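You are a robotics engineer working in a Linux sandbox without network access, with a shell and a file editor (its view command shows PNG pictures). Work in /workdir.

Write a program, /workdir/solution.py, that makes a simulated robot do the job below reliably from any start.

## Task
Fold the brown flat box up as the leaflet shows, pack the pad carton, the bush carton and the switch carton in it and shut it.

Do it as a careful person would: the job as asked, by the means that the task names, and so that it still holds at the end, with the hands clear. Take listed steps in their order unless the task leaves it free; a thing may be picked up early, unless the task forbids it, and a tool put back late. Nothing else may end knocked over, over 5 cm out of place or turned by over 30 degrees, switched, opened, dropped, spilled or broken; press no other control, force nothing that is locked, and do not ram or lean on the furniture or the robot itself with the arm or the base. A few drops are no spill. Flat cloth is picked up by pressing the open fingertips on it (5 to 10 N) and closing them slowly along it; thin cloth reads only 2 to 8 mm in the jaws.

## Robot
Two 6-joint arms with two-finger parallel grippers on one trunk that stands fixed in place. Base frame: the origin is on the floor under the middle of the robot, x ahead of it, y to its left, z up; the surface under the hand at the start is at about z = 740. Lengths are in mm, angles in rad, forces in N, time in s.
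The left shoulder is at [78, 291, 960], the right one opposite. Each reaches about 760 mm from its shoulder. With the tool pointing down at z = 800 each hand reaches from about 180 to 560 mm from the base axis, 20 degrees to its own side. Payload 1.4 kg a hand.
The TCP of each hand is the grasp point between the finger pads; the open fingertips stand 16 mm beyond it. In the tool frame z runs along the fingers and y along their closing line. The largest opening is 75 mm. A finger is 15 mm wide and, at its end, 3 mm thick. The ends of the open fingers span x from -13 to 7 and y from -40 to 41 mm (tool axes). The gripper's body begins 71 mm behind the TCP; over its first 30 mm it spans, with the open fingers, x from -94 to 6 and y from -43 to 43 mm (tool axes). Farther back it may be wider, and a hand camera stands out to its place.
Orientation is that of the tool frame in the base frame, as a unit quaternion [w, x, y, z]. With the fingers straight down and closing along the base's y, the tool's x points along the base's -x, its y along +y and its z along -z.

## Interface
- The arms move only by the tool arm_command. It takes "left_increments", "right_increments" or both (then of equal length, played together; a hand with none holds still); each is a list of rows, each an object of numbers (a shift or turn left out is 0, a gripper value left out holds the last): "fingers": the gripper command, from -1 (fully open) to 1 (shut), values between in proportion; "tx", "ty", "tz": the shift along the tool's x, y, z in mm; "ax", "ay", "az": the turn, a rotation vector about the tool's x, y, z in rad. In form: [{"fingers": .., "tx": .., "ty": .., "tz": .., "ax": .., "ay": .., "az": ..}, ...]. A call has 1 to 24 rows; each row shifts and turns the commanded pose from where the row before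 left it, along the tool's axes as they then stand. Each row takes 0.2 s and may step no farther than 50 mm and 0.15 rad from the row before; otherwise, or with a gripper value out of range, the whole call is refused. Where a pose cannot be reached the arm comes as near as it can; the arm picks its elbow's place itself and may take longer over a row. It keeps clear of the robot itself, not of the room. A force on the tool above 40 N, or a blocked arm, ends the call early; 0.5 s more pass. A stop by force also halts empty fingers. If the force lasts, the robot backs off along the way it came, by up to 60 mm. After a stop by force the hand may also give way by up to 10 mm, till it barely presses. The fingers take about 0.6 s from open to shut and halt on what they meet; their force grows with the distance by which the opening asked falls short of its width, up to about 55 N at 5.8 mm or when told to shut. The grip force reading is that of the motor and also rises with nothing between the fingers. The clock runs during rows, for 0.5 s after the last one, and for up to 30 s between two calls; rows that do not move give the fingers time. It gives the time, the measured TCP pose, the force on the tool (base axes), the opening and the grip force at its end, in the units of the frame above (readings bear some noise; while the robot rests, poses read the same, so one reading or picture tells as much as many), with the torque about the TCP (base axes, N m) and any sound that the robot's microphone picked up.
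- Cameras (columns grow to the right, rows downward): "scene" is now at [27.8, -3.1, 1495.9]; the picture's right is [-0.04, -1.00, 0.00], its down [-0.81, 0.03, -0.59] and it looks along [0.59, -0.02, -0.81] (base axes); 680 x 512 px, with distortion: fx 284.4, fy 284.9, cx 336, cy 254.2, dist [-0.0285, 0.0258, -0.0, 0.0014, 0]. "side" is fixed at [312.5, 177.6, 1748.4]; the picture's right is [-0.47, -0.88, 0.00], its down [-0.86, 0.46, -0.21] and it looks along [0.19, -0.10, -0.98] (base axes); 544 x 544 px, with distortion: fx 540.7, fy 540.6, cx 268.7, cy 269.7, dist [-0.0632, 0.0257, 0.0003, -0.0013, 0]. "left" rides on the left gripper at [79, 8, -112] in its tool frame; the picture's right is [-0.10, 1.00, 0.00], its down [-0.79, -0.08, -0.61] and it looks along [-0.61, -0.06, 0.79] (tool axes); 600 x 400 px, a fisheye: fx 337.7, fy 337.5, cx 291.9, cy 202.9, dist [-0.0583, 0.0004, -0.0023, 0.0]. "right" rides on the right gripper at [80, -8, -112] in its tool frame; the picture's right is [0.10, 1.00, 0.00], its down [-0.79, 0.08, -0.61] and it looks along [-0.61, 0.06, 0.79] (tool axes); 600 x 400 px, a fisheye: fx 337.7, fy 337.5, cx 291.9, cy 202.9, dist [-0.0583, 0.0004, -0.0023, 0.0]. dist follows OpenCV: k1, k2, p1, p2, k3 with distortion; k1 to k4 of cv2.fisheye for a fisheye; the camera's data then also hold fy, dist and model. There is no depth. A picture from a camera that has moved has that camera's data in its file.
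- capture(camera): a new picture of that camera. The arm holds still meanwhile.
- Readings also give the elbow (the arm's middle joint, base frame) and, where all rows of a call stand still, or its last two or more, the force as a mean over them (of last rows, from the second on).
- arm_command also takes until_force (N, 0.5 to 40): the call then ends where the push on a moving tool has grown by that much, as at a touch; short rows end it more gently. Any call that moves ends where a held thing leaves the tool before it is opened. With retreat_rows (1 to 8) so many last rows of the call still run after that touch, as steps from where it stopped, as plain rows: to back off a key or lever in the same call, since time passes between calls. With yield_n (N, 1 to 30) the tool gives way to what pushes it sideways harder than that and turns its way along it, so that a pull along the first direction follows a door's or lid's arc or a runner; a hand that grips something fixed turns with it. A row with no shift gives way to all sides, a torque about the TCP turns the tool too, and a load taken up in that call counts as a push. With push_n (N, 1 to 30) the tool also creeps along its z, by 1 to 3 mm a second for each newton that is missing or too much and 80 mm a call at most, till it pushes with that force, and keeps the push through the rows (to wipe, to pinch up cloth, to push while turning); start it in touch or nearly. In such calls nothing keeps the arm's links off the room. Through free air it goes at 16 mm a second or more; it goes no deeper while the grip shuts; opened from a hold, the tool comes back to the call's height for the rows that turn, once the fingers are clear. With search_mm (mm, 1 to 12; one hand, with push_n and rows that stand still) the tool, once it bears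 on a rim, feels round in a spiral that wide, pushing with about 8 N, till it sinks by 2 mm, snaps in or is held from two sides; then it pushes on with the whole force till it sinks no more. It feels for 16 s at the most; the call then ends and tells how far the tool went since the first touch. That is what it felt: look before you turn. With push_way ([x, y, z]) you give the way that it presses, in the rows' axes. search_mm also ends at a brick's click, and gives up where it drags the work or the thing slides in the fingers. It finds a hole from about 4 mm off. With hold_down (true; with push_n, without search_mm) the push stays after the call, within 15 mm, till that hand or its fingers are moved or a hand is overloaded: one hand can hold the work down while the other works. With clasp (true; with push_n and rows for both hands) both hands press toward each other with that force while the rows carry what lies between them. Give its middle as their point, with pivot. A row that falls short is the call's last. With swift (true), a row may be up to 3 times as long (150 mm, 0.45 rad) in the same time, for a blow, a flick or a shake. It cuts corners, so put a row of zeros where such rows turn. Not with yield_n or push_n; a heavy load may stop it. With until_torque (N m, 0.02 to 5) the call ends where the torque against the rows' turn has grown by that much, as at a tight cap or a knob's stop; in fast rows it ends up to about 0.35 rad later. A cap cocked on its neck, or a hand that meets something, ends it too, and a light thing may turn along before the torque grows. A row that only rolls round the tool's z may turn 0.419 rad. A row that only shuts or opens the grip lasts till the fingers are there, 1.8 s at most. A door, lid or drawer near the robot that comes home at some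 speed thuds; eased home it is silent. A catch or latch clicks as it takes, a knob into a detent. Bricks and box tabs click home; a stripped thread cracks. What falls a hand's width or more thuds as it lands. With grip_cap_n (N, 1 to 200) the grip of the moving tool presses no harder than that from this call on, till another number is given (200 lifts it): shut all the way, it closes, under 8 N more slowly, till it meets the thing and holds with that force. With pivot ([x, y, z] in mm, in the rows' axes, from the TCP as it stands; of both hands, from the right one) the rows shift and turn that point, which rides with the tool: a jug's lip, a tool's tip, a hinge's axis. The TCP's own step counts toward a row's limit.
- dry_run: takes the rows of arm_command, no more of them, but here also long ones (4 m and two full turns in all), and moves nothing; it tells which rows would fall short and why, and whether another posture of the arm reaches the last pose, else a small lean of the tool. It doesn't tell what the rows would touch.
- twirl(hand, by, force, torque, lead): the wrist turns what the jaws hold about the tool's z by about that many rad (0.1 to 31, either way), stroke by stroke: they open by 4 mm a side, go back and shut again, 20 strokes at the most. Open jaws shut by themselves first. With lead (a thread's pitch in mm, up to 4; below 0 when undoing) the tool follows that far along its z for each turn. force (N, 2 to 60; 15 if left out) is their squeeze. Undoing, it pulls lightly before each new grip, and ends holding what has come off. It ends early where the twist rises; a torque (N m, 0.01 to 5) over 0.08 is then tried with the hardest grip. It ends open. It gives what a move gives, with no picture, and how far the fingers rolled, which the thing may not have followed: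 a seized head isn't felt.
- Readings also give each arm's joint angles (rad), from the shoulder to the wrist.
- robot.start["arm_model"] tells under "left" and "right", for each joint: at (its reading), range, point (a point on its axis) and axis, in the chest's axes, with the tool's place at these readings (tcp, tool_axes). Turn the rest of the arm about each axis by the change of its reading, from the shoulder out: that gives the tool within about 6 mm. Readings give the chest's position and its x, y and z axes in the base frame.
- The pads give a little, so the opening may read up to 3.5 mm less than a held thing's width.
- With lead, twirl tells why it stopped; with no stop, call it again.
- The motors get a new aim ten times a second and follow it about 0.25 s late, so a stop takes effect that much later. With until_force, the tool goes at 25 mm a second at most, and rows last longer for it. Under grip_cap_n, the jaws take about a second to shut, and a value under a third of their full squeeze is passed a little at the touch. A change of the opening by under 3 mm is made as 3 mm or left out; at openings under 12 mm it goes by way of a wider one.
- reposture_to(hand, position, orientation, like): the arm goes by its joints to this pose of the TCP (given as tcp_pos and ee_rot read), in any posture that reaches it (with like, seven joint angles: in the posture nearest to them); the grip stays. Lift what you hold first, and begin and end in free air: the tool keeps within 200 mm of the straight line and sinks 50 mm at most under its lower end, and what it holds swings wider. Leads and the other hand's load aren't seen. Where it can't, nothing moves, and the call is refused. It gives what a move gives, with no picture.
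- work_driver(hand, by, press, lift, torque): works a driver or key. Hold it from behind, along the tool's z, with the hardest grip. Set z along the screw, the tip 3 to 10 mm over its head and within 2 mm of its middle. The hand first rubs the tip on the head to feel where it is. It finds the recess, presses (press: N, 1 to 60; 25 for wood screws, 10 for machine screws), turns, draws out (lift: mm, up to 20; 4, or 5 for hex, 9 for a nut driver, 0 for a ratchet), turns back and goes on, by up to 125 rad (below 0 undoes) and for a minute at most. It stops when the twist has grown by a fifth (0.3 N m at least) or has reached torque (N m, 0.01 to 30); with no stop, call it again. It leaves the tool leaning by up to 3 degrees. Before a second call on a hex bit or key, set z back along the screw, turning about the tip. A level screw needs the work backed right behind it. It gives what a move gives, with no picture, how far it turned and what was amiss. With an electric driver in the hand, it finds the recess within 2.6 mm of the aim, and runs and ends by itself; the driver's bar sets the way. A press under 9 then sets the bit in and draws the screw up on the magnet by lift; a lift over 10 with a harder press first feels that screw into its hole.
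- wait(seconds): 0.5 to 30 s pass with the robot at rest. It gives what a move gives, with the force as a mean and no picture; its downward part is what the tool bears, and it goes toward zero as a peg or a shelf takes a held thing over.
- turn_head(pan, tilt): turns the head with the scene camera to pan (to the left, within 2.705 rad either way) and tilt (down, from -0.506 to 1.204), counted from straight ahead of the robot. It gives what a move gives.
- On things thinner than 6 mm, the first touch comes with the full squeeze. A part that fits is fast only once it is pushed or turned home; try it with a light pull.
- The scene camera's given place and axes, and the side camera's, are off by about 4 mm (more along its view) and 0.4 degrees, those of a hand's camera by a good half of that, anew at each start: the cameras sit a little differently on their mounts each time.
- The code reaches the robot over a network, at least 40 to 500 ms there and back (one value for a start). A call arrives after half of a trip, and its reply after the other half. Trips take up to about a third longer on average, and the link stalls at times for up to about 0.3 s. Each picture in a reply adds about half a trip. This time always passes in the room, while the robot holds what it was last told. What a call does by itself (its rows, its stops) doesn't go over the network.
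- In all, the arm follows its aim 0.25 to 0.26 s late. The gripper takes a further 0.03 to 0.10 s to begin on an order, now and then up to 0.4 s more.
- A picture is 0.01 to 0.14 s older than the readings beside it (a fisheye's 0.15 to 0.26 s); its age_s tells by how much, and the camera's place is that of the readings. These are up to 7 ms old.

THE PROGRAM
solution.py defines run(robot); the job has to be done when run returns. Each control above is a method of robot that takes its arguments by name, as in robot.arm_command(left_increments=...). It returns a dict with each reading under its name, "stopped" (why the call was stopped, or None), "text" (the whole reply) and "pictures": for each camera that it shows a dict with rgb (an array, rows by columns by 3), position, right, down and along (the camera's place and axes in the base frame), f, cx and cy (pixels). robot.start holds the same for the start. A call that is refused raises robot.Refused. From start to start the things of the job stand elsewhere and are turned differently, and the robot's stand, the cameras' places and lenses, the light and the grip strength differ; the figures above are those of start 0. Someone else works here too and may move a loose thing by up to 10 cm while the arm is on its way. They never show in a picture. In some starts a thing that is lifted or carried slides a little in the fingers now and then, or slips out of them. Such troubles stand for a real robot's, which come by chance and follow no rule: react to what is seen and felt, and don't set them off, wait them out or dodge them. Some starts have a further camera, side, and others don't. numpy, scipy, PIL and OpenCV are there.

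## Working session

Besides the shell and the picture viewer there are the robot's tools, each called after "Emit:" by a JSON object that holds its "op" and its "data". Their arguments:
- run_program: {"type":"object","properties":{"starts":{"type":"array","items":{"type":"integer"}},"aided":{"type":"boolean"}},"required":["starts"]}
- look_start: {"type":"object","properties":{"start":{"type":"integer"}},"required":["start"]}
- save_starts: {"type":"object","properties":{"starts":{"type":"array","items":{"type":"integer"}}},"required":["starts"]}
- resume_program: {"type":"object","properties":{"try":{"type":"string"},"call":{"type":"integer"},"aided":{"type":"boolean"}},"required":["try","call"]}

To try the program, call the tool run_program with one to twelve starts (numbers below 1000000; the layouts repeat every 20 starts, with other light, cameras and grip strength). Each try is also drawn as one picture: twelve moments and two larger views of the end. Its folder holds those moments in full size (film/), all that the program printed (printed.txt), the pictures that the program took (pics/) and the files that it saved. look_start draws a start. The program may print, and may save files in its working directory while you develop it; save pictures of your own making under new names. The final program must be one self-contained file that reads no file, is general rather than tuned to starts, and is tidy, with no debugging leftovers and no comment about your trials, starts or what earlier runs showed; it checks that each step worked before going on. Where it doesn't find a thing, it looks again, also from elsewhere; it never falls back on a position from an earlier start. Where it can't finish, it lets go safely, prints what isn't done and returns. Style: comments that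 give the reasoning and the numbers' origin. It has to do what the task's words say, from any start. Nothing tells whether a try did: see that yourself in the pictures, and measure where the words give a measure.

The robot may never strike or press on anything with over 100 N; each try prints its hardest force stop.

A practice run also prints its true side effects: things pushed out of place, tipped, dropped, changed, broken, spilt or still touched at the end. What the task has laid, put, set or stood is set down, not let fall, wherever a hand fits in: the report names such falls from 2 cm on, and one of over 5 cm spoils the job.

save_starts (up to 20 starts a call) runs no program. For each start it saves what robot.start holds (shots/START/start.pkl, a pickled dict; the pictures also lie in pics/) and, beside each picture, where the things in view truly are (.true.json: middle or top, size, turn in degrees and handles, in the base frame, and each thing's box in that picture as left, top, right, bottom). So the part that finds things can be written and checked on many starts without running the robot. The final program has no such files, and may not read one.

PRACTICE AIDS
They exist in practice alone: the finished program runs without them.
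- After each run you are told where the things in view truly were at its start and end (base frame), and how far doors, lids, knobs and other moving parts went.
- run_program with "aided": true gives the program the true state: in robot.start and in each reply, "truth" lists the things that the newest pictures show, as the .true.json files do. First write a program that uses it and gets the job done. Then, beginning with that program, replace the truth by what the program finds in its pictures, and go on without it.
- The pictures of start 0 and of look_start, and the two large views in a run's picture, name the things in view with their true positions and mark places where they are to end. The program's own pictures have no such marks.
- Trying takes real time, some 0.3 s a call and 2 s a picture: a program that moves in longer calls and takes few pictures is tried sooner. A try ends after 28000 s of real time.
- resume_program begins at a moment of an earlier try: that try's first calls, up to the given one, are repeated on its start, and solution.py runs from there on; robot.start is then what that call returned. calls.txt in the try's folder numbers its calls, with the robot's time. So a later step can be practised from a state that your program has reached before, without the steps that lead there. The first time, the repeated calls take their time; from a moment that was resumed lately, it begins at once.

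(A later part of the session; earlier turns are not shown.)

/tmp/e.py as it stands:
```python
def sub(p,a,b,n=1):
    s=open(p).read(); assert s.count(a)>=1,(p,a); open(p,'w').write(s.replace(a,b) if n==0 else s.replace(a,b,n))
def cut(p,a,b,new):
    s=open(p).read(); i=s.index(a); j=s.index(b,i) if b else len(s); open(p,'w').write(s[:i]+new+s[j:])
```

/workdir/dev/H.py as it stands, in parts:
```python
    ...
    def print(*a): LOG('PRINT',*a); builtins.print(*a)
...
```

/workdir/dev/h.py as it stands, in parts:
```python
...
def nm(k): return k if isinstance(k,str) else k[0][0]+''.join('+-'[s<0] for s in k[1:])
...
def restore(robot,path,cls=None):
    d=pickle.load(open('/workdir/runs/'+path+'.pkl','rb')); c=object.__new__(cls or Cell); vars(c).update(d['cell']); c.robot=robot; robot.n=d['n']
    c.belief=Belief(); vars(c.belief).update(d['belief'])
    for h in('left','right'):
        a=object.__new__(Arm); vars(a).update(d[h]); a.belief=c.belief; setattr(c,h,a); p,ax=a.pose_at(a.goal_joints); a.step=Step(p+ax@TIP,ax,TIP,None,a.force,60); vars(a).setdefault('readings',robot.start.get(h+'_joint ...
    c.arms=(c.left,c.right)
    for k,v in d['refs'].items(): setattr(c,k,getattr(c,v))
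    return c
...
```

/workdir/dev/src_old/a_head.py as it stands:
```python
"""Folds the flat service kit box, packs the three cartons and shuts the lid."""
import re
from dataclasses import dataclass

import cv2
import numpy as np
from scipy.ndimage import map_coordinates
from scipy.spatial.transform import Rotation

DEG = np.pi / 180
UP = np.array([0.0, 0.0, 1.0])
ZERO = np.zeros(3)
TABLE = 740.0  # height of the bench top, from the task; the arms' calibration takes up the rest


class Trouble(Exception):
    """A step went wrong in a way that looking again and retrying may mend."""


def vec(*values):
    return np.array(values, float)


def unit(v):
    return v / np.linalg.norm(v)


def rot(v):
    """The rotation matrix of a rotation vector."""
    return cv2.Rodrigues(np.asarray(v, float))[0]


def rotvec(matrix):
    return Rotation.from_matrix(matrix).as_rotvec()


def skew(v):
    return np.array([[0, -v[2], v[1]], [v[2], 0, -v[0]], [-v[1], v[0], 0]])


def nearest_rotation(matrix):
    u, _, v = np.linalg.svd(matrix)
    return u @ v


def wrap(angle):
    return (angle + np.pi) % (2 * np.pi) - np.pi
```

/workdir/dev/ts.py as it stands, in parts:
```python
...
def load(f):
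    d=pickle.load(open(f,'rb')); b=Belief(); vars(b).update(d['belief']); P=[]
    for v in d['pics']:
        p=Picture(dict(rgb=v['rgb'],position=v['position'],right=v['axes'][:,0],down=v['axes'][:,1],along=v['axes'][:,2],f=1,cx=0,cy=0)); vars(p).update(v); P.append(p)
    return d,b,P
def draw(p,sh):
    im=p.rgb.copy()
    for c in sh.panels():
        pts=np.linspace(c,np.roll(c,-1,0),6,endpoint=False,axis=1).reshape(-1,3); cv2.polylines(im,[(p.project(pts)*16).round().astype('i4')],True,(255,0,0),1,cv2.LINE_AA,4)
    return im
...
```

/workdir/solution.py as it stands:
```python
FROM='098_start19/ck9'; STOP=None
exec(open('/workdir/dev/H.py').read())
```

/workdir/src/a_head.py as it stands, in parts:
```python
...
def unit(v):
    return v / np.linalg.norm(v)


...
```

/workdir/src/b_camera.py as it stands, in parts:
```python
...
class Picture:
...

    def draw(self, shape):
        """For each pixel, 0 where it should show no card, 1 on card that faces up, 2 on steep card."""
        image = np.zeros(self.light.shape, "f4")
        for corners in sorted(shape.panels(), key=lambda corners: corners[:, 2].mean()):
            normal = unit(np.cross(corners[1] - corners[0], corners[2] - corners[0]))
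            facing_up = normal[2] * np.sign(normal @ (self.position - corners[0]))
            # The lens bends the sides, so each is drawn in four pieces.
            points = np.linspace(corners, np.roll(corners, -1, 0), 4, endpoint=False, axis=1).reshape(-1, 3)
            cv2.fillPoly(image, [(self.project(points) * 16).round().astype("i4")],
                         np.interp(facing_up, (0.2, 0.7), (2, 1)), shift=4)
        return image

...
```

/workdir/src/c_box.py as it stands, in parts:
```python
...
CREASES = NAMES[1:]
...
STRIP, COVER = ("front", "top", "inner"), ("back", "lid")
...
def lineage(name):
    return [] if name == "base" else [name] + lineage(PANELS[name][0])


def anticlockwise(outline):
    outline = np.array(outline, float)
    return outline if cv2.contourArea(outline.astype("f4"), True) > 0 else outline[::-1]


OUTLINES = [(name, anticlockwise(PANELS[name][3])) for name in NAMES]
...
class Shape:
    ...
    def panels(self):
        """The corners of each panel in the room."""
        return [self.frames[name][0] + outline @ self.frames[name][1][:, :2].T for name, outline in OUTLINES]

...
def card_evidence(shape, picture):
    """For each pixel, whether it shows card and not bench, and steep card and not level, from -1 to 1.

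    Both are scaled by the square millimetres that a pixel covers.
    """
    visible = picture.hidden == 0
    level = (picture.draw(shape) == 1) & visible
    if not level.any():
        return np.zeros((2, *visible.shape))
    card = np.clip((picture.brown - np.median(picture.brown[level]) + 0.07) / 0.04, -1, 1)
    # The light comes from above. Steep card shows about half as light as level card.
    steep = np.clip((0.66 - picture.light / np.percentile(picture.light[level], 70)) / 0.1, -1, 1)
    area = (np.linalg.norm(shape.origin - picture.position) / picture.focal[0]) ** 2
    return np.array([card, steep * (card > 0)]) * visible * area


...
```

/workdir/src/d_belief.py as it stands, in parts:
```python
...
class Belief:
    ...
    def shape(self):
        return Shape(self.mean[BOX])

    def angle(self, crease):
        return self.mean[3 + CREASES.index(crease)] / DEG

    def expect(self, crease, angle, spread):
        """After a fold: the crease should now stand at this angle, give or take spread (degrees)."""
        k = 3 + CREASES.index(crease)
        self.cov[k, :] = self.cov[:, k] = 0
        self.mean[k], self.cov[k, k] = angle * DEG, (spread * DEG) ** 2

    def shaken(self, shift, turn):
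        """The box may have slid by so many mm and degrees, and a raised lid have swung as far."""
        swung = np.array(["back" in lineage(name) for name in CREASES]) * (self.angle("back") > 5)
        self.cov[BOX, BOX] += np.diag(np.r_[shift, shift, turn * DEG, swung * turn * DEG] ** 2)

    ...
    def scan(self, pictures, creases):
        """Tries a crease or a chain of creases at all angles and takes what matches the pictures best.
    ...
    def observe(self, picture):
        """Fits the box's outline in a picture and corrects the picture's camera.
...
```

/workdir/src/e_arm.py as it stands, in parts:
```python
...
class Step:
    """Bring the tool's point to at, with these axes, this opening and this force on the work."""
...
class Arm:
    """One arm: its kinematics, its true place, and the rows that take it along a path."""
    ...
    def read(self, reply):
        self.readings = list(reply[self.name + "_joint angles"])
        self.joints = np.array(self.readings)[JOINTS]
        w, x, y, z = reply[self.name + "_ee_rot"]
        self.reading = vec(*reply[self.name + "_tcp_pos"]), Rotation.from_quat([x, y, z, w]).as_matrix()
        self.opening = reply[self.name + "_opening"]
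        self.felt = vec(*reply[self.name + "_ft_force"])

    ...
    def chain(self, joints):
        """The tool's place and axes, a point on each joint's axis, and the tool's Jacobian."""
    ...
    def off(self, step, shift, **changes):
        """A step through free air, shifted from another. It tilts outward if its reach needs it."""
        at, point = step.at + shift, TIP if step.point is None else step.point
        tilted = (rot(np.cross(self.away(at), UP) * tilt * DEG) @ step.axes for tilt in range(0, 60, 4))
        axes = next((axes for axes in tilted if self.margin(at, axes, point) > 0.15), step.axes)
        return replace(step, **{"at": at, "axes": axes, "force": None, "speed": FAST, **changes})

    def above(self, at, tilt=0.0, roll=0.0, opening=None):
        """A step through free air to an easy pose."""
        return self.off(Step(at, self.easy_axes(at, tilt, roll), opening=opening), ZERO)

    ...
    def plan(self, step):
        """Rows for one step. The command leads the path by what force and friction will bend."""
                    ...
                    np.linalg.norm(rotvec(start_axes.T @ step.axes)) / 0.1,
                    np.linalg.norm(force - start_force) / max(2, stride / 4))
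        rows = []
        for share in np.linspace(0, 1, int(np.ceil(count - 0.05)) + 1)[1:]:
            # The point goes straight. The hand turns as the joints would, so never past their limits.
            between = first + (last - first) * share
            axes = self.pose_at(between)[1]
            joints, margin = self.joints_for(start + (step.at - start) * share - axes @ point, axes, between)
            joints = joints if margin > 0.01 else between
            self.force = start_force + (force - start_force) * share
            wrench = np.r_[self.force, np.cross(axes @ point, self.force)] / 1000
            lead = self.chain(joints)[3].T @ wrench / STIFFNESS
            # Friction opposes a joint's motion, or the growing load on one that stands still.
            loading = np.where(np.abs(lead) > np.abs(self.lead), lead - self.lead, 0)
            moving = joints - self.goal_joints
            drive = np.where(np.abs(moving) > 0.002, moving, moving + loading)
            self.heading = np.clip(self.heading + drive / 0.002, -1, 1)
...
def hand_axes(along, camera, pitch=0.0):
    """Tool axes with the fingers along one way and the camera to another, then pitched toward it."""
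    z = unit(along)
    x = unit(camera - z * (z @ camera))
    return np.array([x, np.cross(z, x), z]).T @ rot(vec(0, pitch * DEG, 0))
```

View /workdir/pics/m.png

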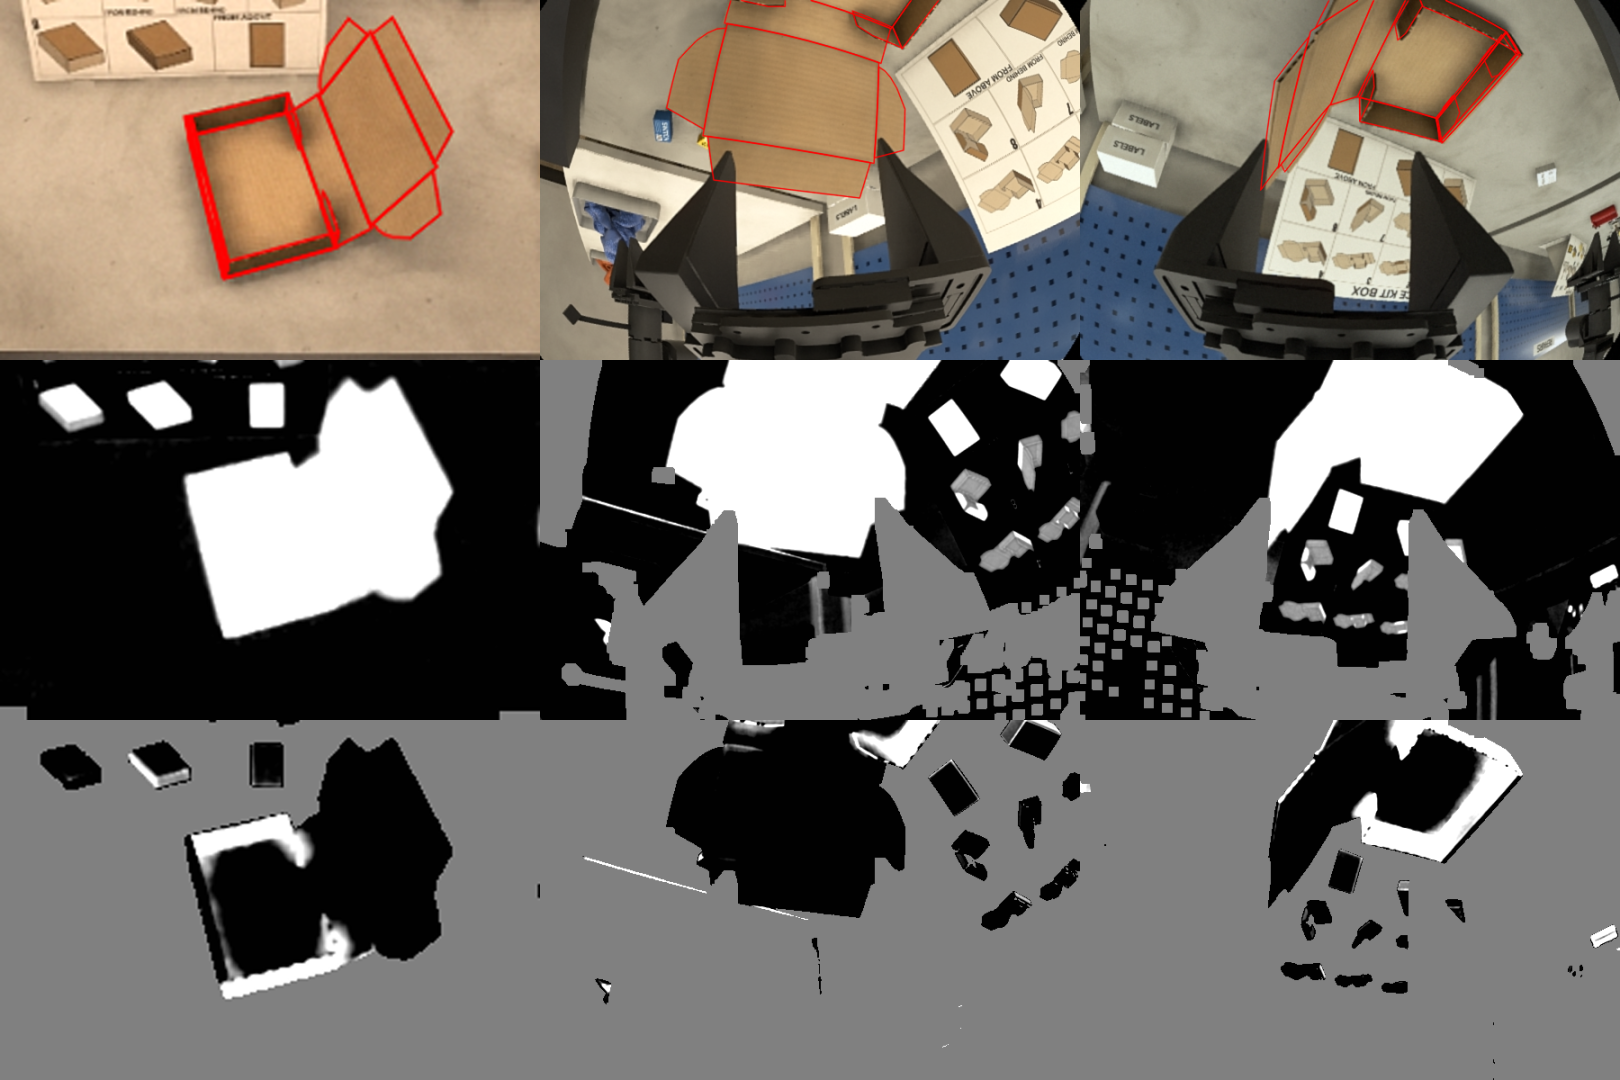

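```bash
cd /workdir; cat > /tmp/p.py <<'E'
exec(open('/tmp/e.py').read())
cut('src/b_camera.py','    def draw(self, shape):','            # The lens bends','''    def draw(self, shape):
        """For each pixel, 0 where it should show no card, 1 on card, and 2 on the tray's steep walls."""
        image = np.zeros(self.light.shape, "f4")
        for corners, (name, _) in sorted(zip(shape.panels(), OUTLINES), key=lambda pair: pair[0][:, 2].mean()):
            normal = unit(np.cross(corners[1] - corners[0], corners[2] - corners[0]))
            facing_up = 1 if name in LID_PARTS else normal[2] * np.sign(normal @ (self.position - corners[0]))
''')
sub('src/c_box.py','''def anticlockwise(''','''LID_PARTS = [name for name in CREASES if "back" in lineage(name)]


def anticlockwise(''')
sub('src/c_box.py',"# The light comes from above. Steep card shows about half as light as level card.","# The light comes from above. The tray's walls show about half as light as level card.")
sub('src/d_belief.py','swung = np.array(["back" in lineage(name) for name in CREASES]) * (self.angle("back") > 5)','swung = np.array([name in LID_PARTS for name in CREASES]) * (self.angle("back") > 5)')
sub('src/e_arm.py','joints = joints if margin > 0.01 else between','joints = joints if margin > 0.08 else between')
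E
python3 /tmp/p.py
cat > /tmp/t3.py <<'E'
import os,sys; os.chdir('/tmp')
exec(open('/workdir/dev/ts.py').read())
for f in sorted(glob.glob('/workdir/runs/09[89]*/sight*.pkl')):
    d,b,P=load(f)
    G=[COVER,['flap'],[('wing',1)],[('wing',-1)]] if d['index']>8 else [STRIP]; K=[k for g in G for k in g]
    def say(t): print(t,' '.join('%s %.0f/%.0f'%(nm(k),b.angle(k),d['angles'][k]) for k in K),b.mean[:2]-d['box'][:2])
    for k in K: b.expect(k,b.angle(k),8)
    t0=time.time()
    for g in G: b.scan(P,g)
    say('scan %.0fs'%(time.time()-t0)); b.shaken(3,1); say([b.observe(p) for p in P])
E
python3 /tmp/t3.py
cat > /tmp/t5.py <<'E'
import os,sys; os.chdir('/tmp')
exec(open('/workdir/dev/ts.py').read())
class R: 
    start={}
c=restore(R,'098_start19/ck9'); a=c.front
print(a.goal_joints.round(2)*100, a.command[0], a.reading[0], c.robot.n)
st=Step(c.at(-55*c.mirror,-67.9,24),hand_axes(-UP,c.way(c.mirror,0)),opening=40)
_r=Arm.rows_to
def r(s,j,o): print((j*100).round(),s.chain(j)[0]); return _r(s,j,o)
Arm.rows_to=r
a.plan(a.off(st,UP*80))
E
python3 /tmp/t5.py
```

```text
scan 4s back 39/39 lid 25/21 flap -8/-8 w+ 98/92 w- 4/0 [-6.1 -2.7]
[179, 112, 135] back 42/39 lid 19/21 flap -8/-8 w+ 98/92 w- 3/0 [-0.6  1.3]
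scan 4s back 24/21 lid 16/19 flap 64/63 w+ 86/92 w- 94/93 [0.6 3.3]
[157, 107, 209] back 21/21 lid 19/19 flap 63/63 w+ 87/92 w- 96/93 [0.4 4. ]
scan 4s back 0/-0 lid 0/0 flap -2/-0 w+ -2/0 w- -2/0 [3.3 0.2]
[198, 121, 135] back 1/-0 lid -1/0 flap -1/-0 w+ -2/0 w- -2/0 [0.6 3.3]
scan 4s back 39/38 lid 25/28 flap 4/1 w+ 4/0 w- 4/0 [0.5 3.1]
[191, 85, 206] back 37/38 lid 28/28 flap 3/1 w+ 2/0 w- 0/0 [-0.5  4.7]
scan 4s back 32/40 lid 20/8 flap -8/-9 w+ 110/91 w- 82/92 [0.4 0.3]
[177, 71, 157] back 32/40 lid 18/8 flap -10/-9 w+ 110/91 w- 84/92 [0.2 2. ]
scan 2s back 27/27 lid 17/14 flap 70/70 w+ 86/91 w- 96/92 [0.2 0.7]
[236, 63, 137] back 24/27 lid 19/14 flap 69/70 w+ 88/91 w- 96/92 [0.3 2. ]
[-49.  15. 173. 126. 156.   2.] [297.7 424.7 964.4] [297.7 423.5 962.7] 316
[-34.  13. 179. 120. 155.  11.] [312.9 381.6 952.4]
[-20.  17. 182. 116. 155.  20.] [326.3 341.1 936.3]
[ -6.  21. 181. 112. 155.  28.] [342.3 301.6 926.5]
[  6.  27. 177. 109. 154.  36.] [357.9 261.6 916.4]
[ 18.  35. 171. 106. 154.  42.] [370.8 221.6 904.6]
[ 28.  45. 162. 105. 154.  47.] [383.6 181.8 892.9]
[ 37.  56. 150. 108. 154.  50.] [392.3 143.8 881.8]
[ 45.  69. 134. 111. 154.  53.] [405.2 104.7 870.1]
[ 51.  83. 114. 117. 154.  54.] [417.9  65.7 858.3]
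```

```bash
cd /workdir; ls; wc -l src/*; cat build.sh; cat dev/use.sh; ls -d 0*_start* | tail -8
```

```text
build.sh
dev
log.txt
pics
runs
shots
solution.py
src
start0
tab.py
tab2.py
   57 src/a_head.py
   89 src/b_camera.py
  215 src/c_box.py
  117 src/d_belief.py
  217 src/e_arm.py
  117 src/f_find.py
  183 src/g_cell.py
  298 src/h_moves.py
  361 src/i_fold.py
  155 src/j_pack.py
   91 src/k_shut.py
   73 src/z_main.py
 1973 total
cat /workdir/src/*.py > /workdir/solution.py
# usage: use.sh [run-number step [stop]] : sets solution.py to the harness, resuming at that step
cd /workdir
if [ -n "$1" ] && [ "$1" != "-" ]; then d=$(basename runs/$1*); echo "FROM='$d/ck$2'; STOP=${3:-None}" > solution.py; echo $d; grep "^== $2 " runs/$d/log.txt; else echo "STOP=${2:-None}" > solution.py; fi
echo "exec(open('/workdir/dev/H.py').read())" >> solution.pyls: cannot access '0*_start*': No such file or directory
```

```bash
cd /workdir; cat src/a_head.py src/b_camera.py src/c_box.py
```

```text
"""Folds the flat service kit box, packs the three cartons and shuts the lid."""
import itertools
import re
from contextlib import suppress
from dataclasses import dataclass, replace

import cv2
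import numpy as np
from scipy.ndimage import map_coordinates
from scipy.spatial.transform import Rotation

DEG = np.pi / 180
UP = np.array([0.0, 0.0, 1.0])
AHEAD = np.array([1.0, 0.0, 0.0])
ZERO = np.zeros(3)
TABLE = 740.0  # height of the bench top, from the task; the arms' calibration takes up the rest


class Trouble(Exception):
    """A step went wrong in a way that looking again and retrying may mend."""


def vec(*values):
    return np.array(values, float)


def unit(v):
    return v / np.linalg.norm(v)


def lean(way, toward, angle):
    """A way turned by so many degrees toward another that is square to it."""
    return way * np.cos(angle * DEG) + toward * np.sin(angle * DEG)


def rot(v):
    """The rotation matrix of a rotation vector."""
    return cv2.Rodrigues(np.asarray(v, float))[0]


def rotvec(matrix):
    return Rotation.from_matrix(matrix).as_rotvec()


def skew(v):
    return np.array([[0, -v[2], v[1]], [v[2], 0, -v[0]], [-v[1], v[0], 0]])


def nearest_rotation(matrix):
    u, _, v = np.linalg.svd(matrix)
    return u @ v


def wrap(angle):
    return (angle + np.pi) % (2 * np.pi) - np.pi


# ---------------------------------------------------------------- pictures

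class Picture:
    """One picture with its lens and its camera's place."""

    def __init__(self, data):
        self.rgb = np.asarray(data["rgb"])
        self.position = vec(*data["position"])
        self.axes = nearest_rotation(np.array([data["right"], data["down"], data["along"]], float).T)
        # As reported; and the part of the state that holds this camera's errors, the map from there
        # to its shift and turn, and the point that it turns about.
        self.reported, self.block, self.errors, self.pivot = (self.position, self.axes), None, None, None
        self.focal = vec(data["f"], data.get("fy", data["f"]))
        self.centre = vec(data["cx"], data["cy"])
        self.dist = vec(*data.get("dist", [0] * 5))
        self.fisheye = data.get("model") == "fisheye"
        colour = cv2.GaussianBlur(self.rgb.astype("f4"), (0, 0), 0.8)
        self.light = colour.mean(-1)
        # Red minus blue over the sum: about 0.17 higher on card than on the bench, in light or shade.
        self.brown = (colour[..., 0] - colour[..., 2]) / (colour.sum(-1) + 10)
        # The black hands hide things. Card in shade is as dark but browner, and dark lines under
        # 5 px are only its cut edges.
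        dark = self.light < 0.45 * np.percentile(self.light, 85)
        black = dark & (self.brown < np.median(np.append(self.brown[dark], 0)) + 0.1)
        black = cv2.morphologyEx(black.astype("u1"), cv2.MORPH_OPEN, np.ones((5, 5)))
        self.hidden = cv2.dilate(black, np.ones((7, 7)))

    def correct(self, error):
        """Shifts and turns the camera from its reported place."""
        position, axes = self.reported
        self.position = self.pivot + error[:3] + rot(error[3:]) @ (position - self.pivot)
        self.axes = rot(error[3:]) @ axes

    def project(self, points):
        x, y, z = np.moveaxis((points - self.position) @ self.axes, -1, 0)
        k = self.dist
        if self.fisheye:
            r = np.hypot(x, y) + 1e-9
            t = np.minimum(np.arctan2(r, z), 1.5)
            gain = t * np.polyval([k[3], k[2], k[1], k[0], 1], t * t) / r
            u, v = x * gain, y * gain
        else:
            z = np.maximum(z, 0.4 * np.hypot(x, y) + 1e-9)
            x, y = x / z, y / z
            r2 = x * x + y * y
            gain = np.polyval([k[4], k[1], k[0], 1], r2)
            u = x * gain + 2 * k[2] * x * y + k[3] * (r2 + 2 * x * x)
            v = y * gain + 2 * k[3] * x * y + k[2] * (r2 + 2 * y * y)
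        return np.stack([u, v], -1) * self.focal + self.centre

    @staticmethod
    def sample(image, pixels, outside=np.nan, order=1):
        return map_coordinates(image, [pixels[..., 1], pixels[..., 0]], order=order, cval=outside)

    def shows(self, pixels):
        return self.sample(self.hidden, pixels, 1, 0) == 0

    def draw(self, shape):
        """For each pixel, 0 where it should show no card, 1 on card, and 2 on the tray's steep walls."""
        image = np.zeros(self.light.shape, "f4")
        for corners, (name, _) in sorted(zip(shape.panels(), OUTLINES), key=lambda pair: pair[0][:, 2].mean()):
            normal = unit(np.cross(corners[1] - corners[0], corners[2] - corners[0]))
            facing_up = 1 if name in LID_PARTS else normal[2] * np.sign(normal @ (self.position - corners[0]))
            # The lens bends the sides, so each is drawn in four pieces.
            points = np.linspace(corners, np.roll(corners, -1, 0), 4, endpoint=False, axis=1).reshape(-1, 3)
            cv2.fillPoly(image, [(self.project(points) * 16).round().astype("i4")],
                         np.interp(facing_up, (0.2, 0.7), (2, 1)), shift=4)
        return image

    def contrast(self, pixels, normals):
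        """The steepest change of light or colour across each pixel's edge, within 1.5 px of it."""
        line = pixels[:, None] + normals[:, None] * np.arange(-2.5, 3)[None, :, None]
        light, brown = np.log(self.sample(self.light, line) + 5), self.sample(self.brown, line)
        change = np.abs(light[:, 2:] - light[:, :-2]) + 2.5 * np.abs(brown[:, 2:] - brown[:, :-2])
        return np.nan_to_num((change * (0.7, 1, 1, 0.7)).max(1))

    def finger_end(self, near):
        """The pixel of a black finger's end, which points up in its hand's pictures, or None."""
        corner = np.round(near).astype(int) - 18
        patch = self.light[corner[1]:corner[1] + 40, corner[0]:corner[0] + 37]
        patch = cv2.resize(patch, None, fx=4, fy=4, interpolation=cv2.INTER_CUBIC)
        finger, behind = np.percentile(patch[-20:], 10), np.median(patch[:40])
        _, labels = cv2.connectedComponents((patch < (finger + behind) / 2).astype("u1"))
        rows, columns = np.nonzero(labels == labels[-1, patch[-1].argmin()])
        if behind < 1.6 * finger or rows.min() < 4 or np.ptp(columns[rows < rows.min() + 16]) > 48:
            return None
        return corner + (vec(columns[rows < rows.min() + 8].mean(), rows.min()) - 1.5) / 4


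# ---------------------------------------------------------------- the box

def both_halves(half):
    return half + [(-x, y) for x, y in half[::-1]]


def box_panels():
    """name: (parent, a point on the crease, the crease's axis, outline, all as the blank lies flat).

    Box axes: origin under the middle of the base, y toward the lid, z up. The sizes are the
    blank's, measured in rectified pictures. A positive turn about the axis folds a panel inward.
    """
    panels = {
        "base": (None, None, None, both_halves([(101.5, -71.5), (101.5, 71.5)])),
        "front": ("base", (0, -71.5), (-1, 0), both_halves([(101.5, -122.5), (101.5, -71.5)])),
        "top": ("front", (0, -122.5), (-1, 0), both_halves([(99, -129.8), (99, -122.5)])),
        "inner": ("top", (0, -129.8), (-1, 0), both_halves([(95, -177.5), (98.5, -129.8)])),
        "back": ("base", (0, 71.5), (1, 0), both_halves([(100.5, 71.5), (100.5, 122.5)])),
        "lid": ("back", (0, 122.5), (1, 0), both_halves([(97, 122.5), (97, 255.5)])),
        "flap": ("lid", (0, 255.5), (1, 0), both_halves([(92, 255.5), (80, 298)])),
    }
    side = np.array([(101.5, -68), (152.4, -68), (152.4, 68), (101.5, 68)])
    ear = np.array([(103.5, 68), (150.5, 68), (150.5, 109), (140, 127), (103.5, 127)])
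    wing = np.array([(97, 129), (107, 132), (116, 139), (126, 151), (140, 177), (140, 232), (97, 249)])
    for sx in (1, -1):
        panels["side", sx] = ("base", (101.5 * sx, 0), (0, -sx), side * (sx, 1))
        panels["wing", sx] = ("lid", (97 * sx, 0), (0, -sx), wing * (sx, 1))
        for sy in (1, -1):
            panels["ear", sx, sy] = (("side", sx), (0, 68 * sy), (sy, 0), ear * (sx, sy))
    return panels


CARD = 3.0
PANELS = box_panels()
NAMES = list(PANELS)
CREASES = NAMES[1:]
TABS = [np.array([(38, -177.5), (42, -180), (70, -180), (74, -177.5)]) * (sx, 1) for sx in (1, -1)]


STRIP, COVER = ("front", "top", "inner"), ("back", "lid")


def resting_angles(creases):
    """The angles in which a crease, or a chain of them, may be found."""
    if creases == STRIP:  # the top is too narrow to tell its two creases apart
        return [(wall, bent, bent) for wall in range(0, 91, 6) for bent in range(0, 91, 6)]
    if creases == COVER:  # the back wall rises first, till it stands at its ears
        totals = np.r_[0:160:4, 160:183:2]
        backs = np.interp(totals, (0, 66, 100, 150, 165), (0, 40, 52, 84, 88))
        return np.c_[backs, totals - backs]
    # Only the ears bend far backward. It is near square that the last degrees count.
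    return np.r_[-56 if creases[0][0] == "ear" else -8:70:6, 70:112:2][:, None]


def lineage(name):
    return [] if name == "base" else [name] + lineage(PANELS[name][0])


LID_PARTS = [name for name in CREASES if "back" in lineage(name)]


def anticlockwise(outline):
    outline = np.array(outline, float)
    return outline if cv2.contourArea(outline.astype("f4"), True) > 0 else outline[::-1]


OUTLINES = [(name, anticlockwise(PANELS[name][3])) for name in NAMES]
OUTLINES += [("inner", anticlockwise(tab)) for tab in TABS]


def edge_samples(step=4.0):
    """Points along all outlines, with the way along the edge, the way out and the panel's number."""
    rows = []
    for name, outline in OUTLINES:
        for a, b in zip(outline, np.roll(outline, -1, 0)):
            length = np.linalg.norm(b - a)
            along = (b - a) / length
            for s in np.linspace(3, length - 3, int(length / step)) if length > 9 else []:
                rows.append([*(a + s * along), 0, *along, 0, along[1], -along[0], 0, NAMES.index(name)])
    rows = np.array(rows)
    return rows[:, :3], rows[:, 3:6], rows[:, 6:9], rows[:, 9].astype(int)


EDGE_AT, EDGE_ALONG, EDGE_OUT, EDGE_PANEL = edge_samples()
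MOVED_BY = np.array([[crease in lineage(name) for crease in CREASES] for name in NAMES])


class Shape:
    """The box at one place, with one set of crease angles."""

    def __init__(self, values):
        self.origin = vec(values[0], values[1], TABLE)
        self.axes = rot(UP * values[2])
        self.frames = {"base": (self.origin + UP * CARD / 2, self.axes)}
        self.hinges = []
        for name, angle in zip(CREASES, values[3:]):
            parent, point, axis, _ = PANELS[name]
            shift, axes = self.frames[parent]
            point, axis = vec(*point, 0), vec(*axis, 0)
            turn = rot(axis * angle)
            self.frames[name] = (shift + axes @ (point - turn @ point), axes @ turn)
            self.hinges.append((shift + axes @ point, axes @ axis))

    def panels(self):
        """The corners of each panel in the room."""
        return [self.frames[name][0] + outline @ self.frames[name][1][:, :2].T for name, outline in OUTLINES]

    def edges(self):
        """The edge samples in the room: place on the card's middle plane, along, out, face normal."""
        shift = np.array([self.frames[name][0] for name in NAMES])[EDGE_PANEL]
        axes = np.array([self.frames[name][1] for name in NAMES])[EDGE_PANEL]
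        at, along, out = (np.einsum("nij,nj->ni", axes, v) for v in (EDGE_AT, EDGE_ALONG, EDGE_OUT))
        return shift + at, along, out, axes[:, :, 2]

    def covers(self, eye, points, margin=0.0):
        """For each point, the share of the way from the eye at which card is first met (or inf)."""
        first = np.full(len(points), np.inf)
        for name, outline in OUTLINES:
            shift, axes = self.frames[name]
            start, ways = (eye - shift) @ axes, (points - eye) @ axes
            sides = np.roll(outline, -1, 0) - outline
            normals = np.c_[sides[:, 1], -sides[:, 0]] / np.linalg.norm(sides, axis=1)[:, None]
            limits = np.r_[(normals * outline).sum(1) + margin, CARD / 2 + margin, CARD / 2 + margin]
            normals = np.vstack([np.c_[normals, np.zeros(len(normals))], UP, -UP])
            rate = ways @ normals.T + 1e-12
            share = (limits - normals @ start) / rate
            enter = np.where(rate < 0, share, 0).max(1)
            leave = np.where(rate > 0, share, np.inf).min(1)
            first = np.where(enter < leave, np.minimum(first, enter), first)
        return first

    def motion(self, points, panels, gradient):
        """How gradient . point changes with the box's place and its crease angles."""
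        columns = [gradient[:, 0], gradient[:, 1], np.cross(points - self.origin, gradient)[:, 2]]
        for k, (point, axis) in enumerate(self.hinges):
            columns.append(np.cross(points - point, gradient) @ axis * MOVED_BY[panels, k])
        return np.stack(columns, 1)


def image_normals(picture, points, along):
    pixels = picture.project(points)
    tangent = picture.project(points + along) - pixels
    length = np.linalg.norm(tangent, axis=1, keepdims=True) + 1e-9
    return pixels, tangent[:, ::-1] * (1, -1) / length


def pixel_gradient(picture, points, normals):
    """Pixels across the edge for each millimetre that its point moves."""
    pixels = picture.project(points)
    return np.stack([((picture.project(points + e) - pixels) * normals).sum(1) for e in np.eye(3)], 1)


def silhouette(shape, picture):
    """The edge samples where card should stand against something else, and the way out there."""
    at, along, out, face = shape.edges()
    across = np.cross(along, at - picture.position)
    across /= np.linalg.norm(across, axis=1, keepdims=True) + 1e-9
    found = []
    for sign in (1, -1):
        way = sign * across
        # Of the cut edge's two rims, the one farther out in the picture makes the outline.
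        rim = at + face * np.sign((face * way).sum(1))[:, None] * CARD / 2
        clear = (out * way).sum(1) > -0.15
        for gap in (0.8, 4.0):
            clear[clear] = np.isinf(shape.covers(picture.position, (rim + gap * way)[clear]))
        found.append((rim[clear], along[clear], way[clear], EDGE_PANEL[clear]))
    rim, along, way, panels = (np.concatenate(part) for part in zip(*found))
    pixels, normals = image_normals(picture, rim, along)
    normals *= np.sign(((picture.project(rim + way) - pixels) * normals).sum(1))[:, None]
    return rim, panels, pixels, normals


def find_edges(picture, pixels, normals, reach):
    """Searches across each expected edge for the step from card to bench. Gives found, offset."""
    offsets = np.arange(-reach.max() - 3, reach.max() + 3.1, 0.5)
    line = pixels[:, None] + normals[:, None] * offsets[None, :, None]
    brown = np.where(picture.shows(line), picture.sample(picture.brown, line), np.nan)
    step = np.nan_to_num(brown[:, :-6] - brown[:, 6:], nan=-1)
    offsets = offsets[3:-3]
    nearness = np.abs(offsets) / reach[:, None]
    best = np.where(nearness < 1, step * (1 - 0.3 * nearness), -1).argmax(1).clip(1, len(offsets) - 2)
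    before, peak, after = (step[np.arange(len(best)), best + k] for k in (-1, 0, 1))
    found = (peak > 0.04) & (before > 0) & (after > 0) & (peak >= np.maximum(before, after))
    fine = 0.25 * (before - after) / np.minimum(before - 2 * peak + after, -1e-6)
    return found, offsets[best] + fine.clip(-0.5, 0.5)


def card_evidence(shape, picture):
    """For each pixel, whether it shows card and not bench, and steep card and not level, from -1 to 1.

    Both are scaled by the square millimetres that a pixel covers.
    """
    visible = picture.hidden == 0
    level = (picture.draw(shape) == 1) & visible
    if not level.any():
        return np.zeros((2, *visible.shape))
    card = np.clip((picture.brown - np.median(picture.brown[level]) + 0.07) / 0.04, -1, 1)
    # The light comes from above. The tray's walls show about half as light as level card.
    steep = np.clip((0.66 - picture.light / np.percentile(picture.light[level], 70)) / 0.1, -1, 1)
    area = (np.linalg.norm(shape.origin - picture.position) / picture.focal[0]) ** 2
    return np.array([card, steep * (card > 0)]) * visible * area


def likeness(shape, samples, picture, evidence):
    """How well a shape covers the card in a picture, and how well these of its edge samples show."""
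    at, along, out, _ = (part[samples] for part in shape.edges())
    free = np.isinf(shape.covers(picture.position, at + out))
    pixels, normals = image_normals(picture, at[free], along[free])
    seen = picture.shows(pixels)
    # Plain card shows a contrast under 0.08, an edge one of 0.3 or more.
    edges = (np.tanh(picture.contrast(pixels[seen], normals[seen]) / 0.3) - 0.4).sum()
    drawn = picture.draw(shape)
    return edges + (evidence[0][drawn > 0].sum() + (evidence[1] * (drawn - 1))[drawn > 1].sum()) / 30
```

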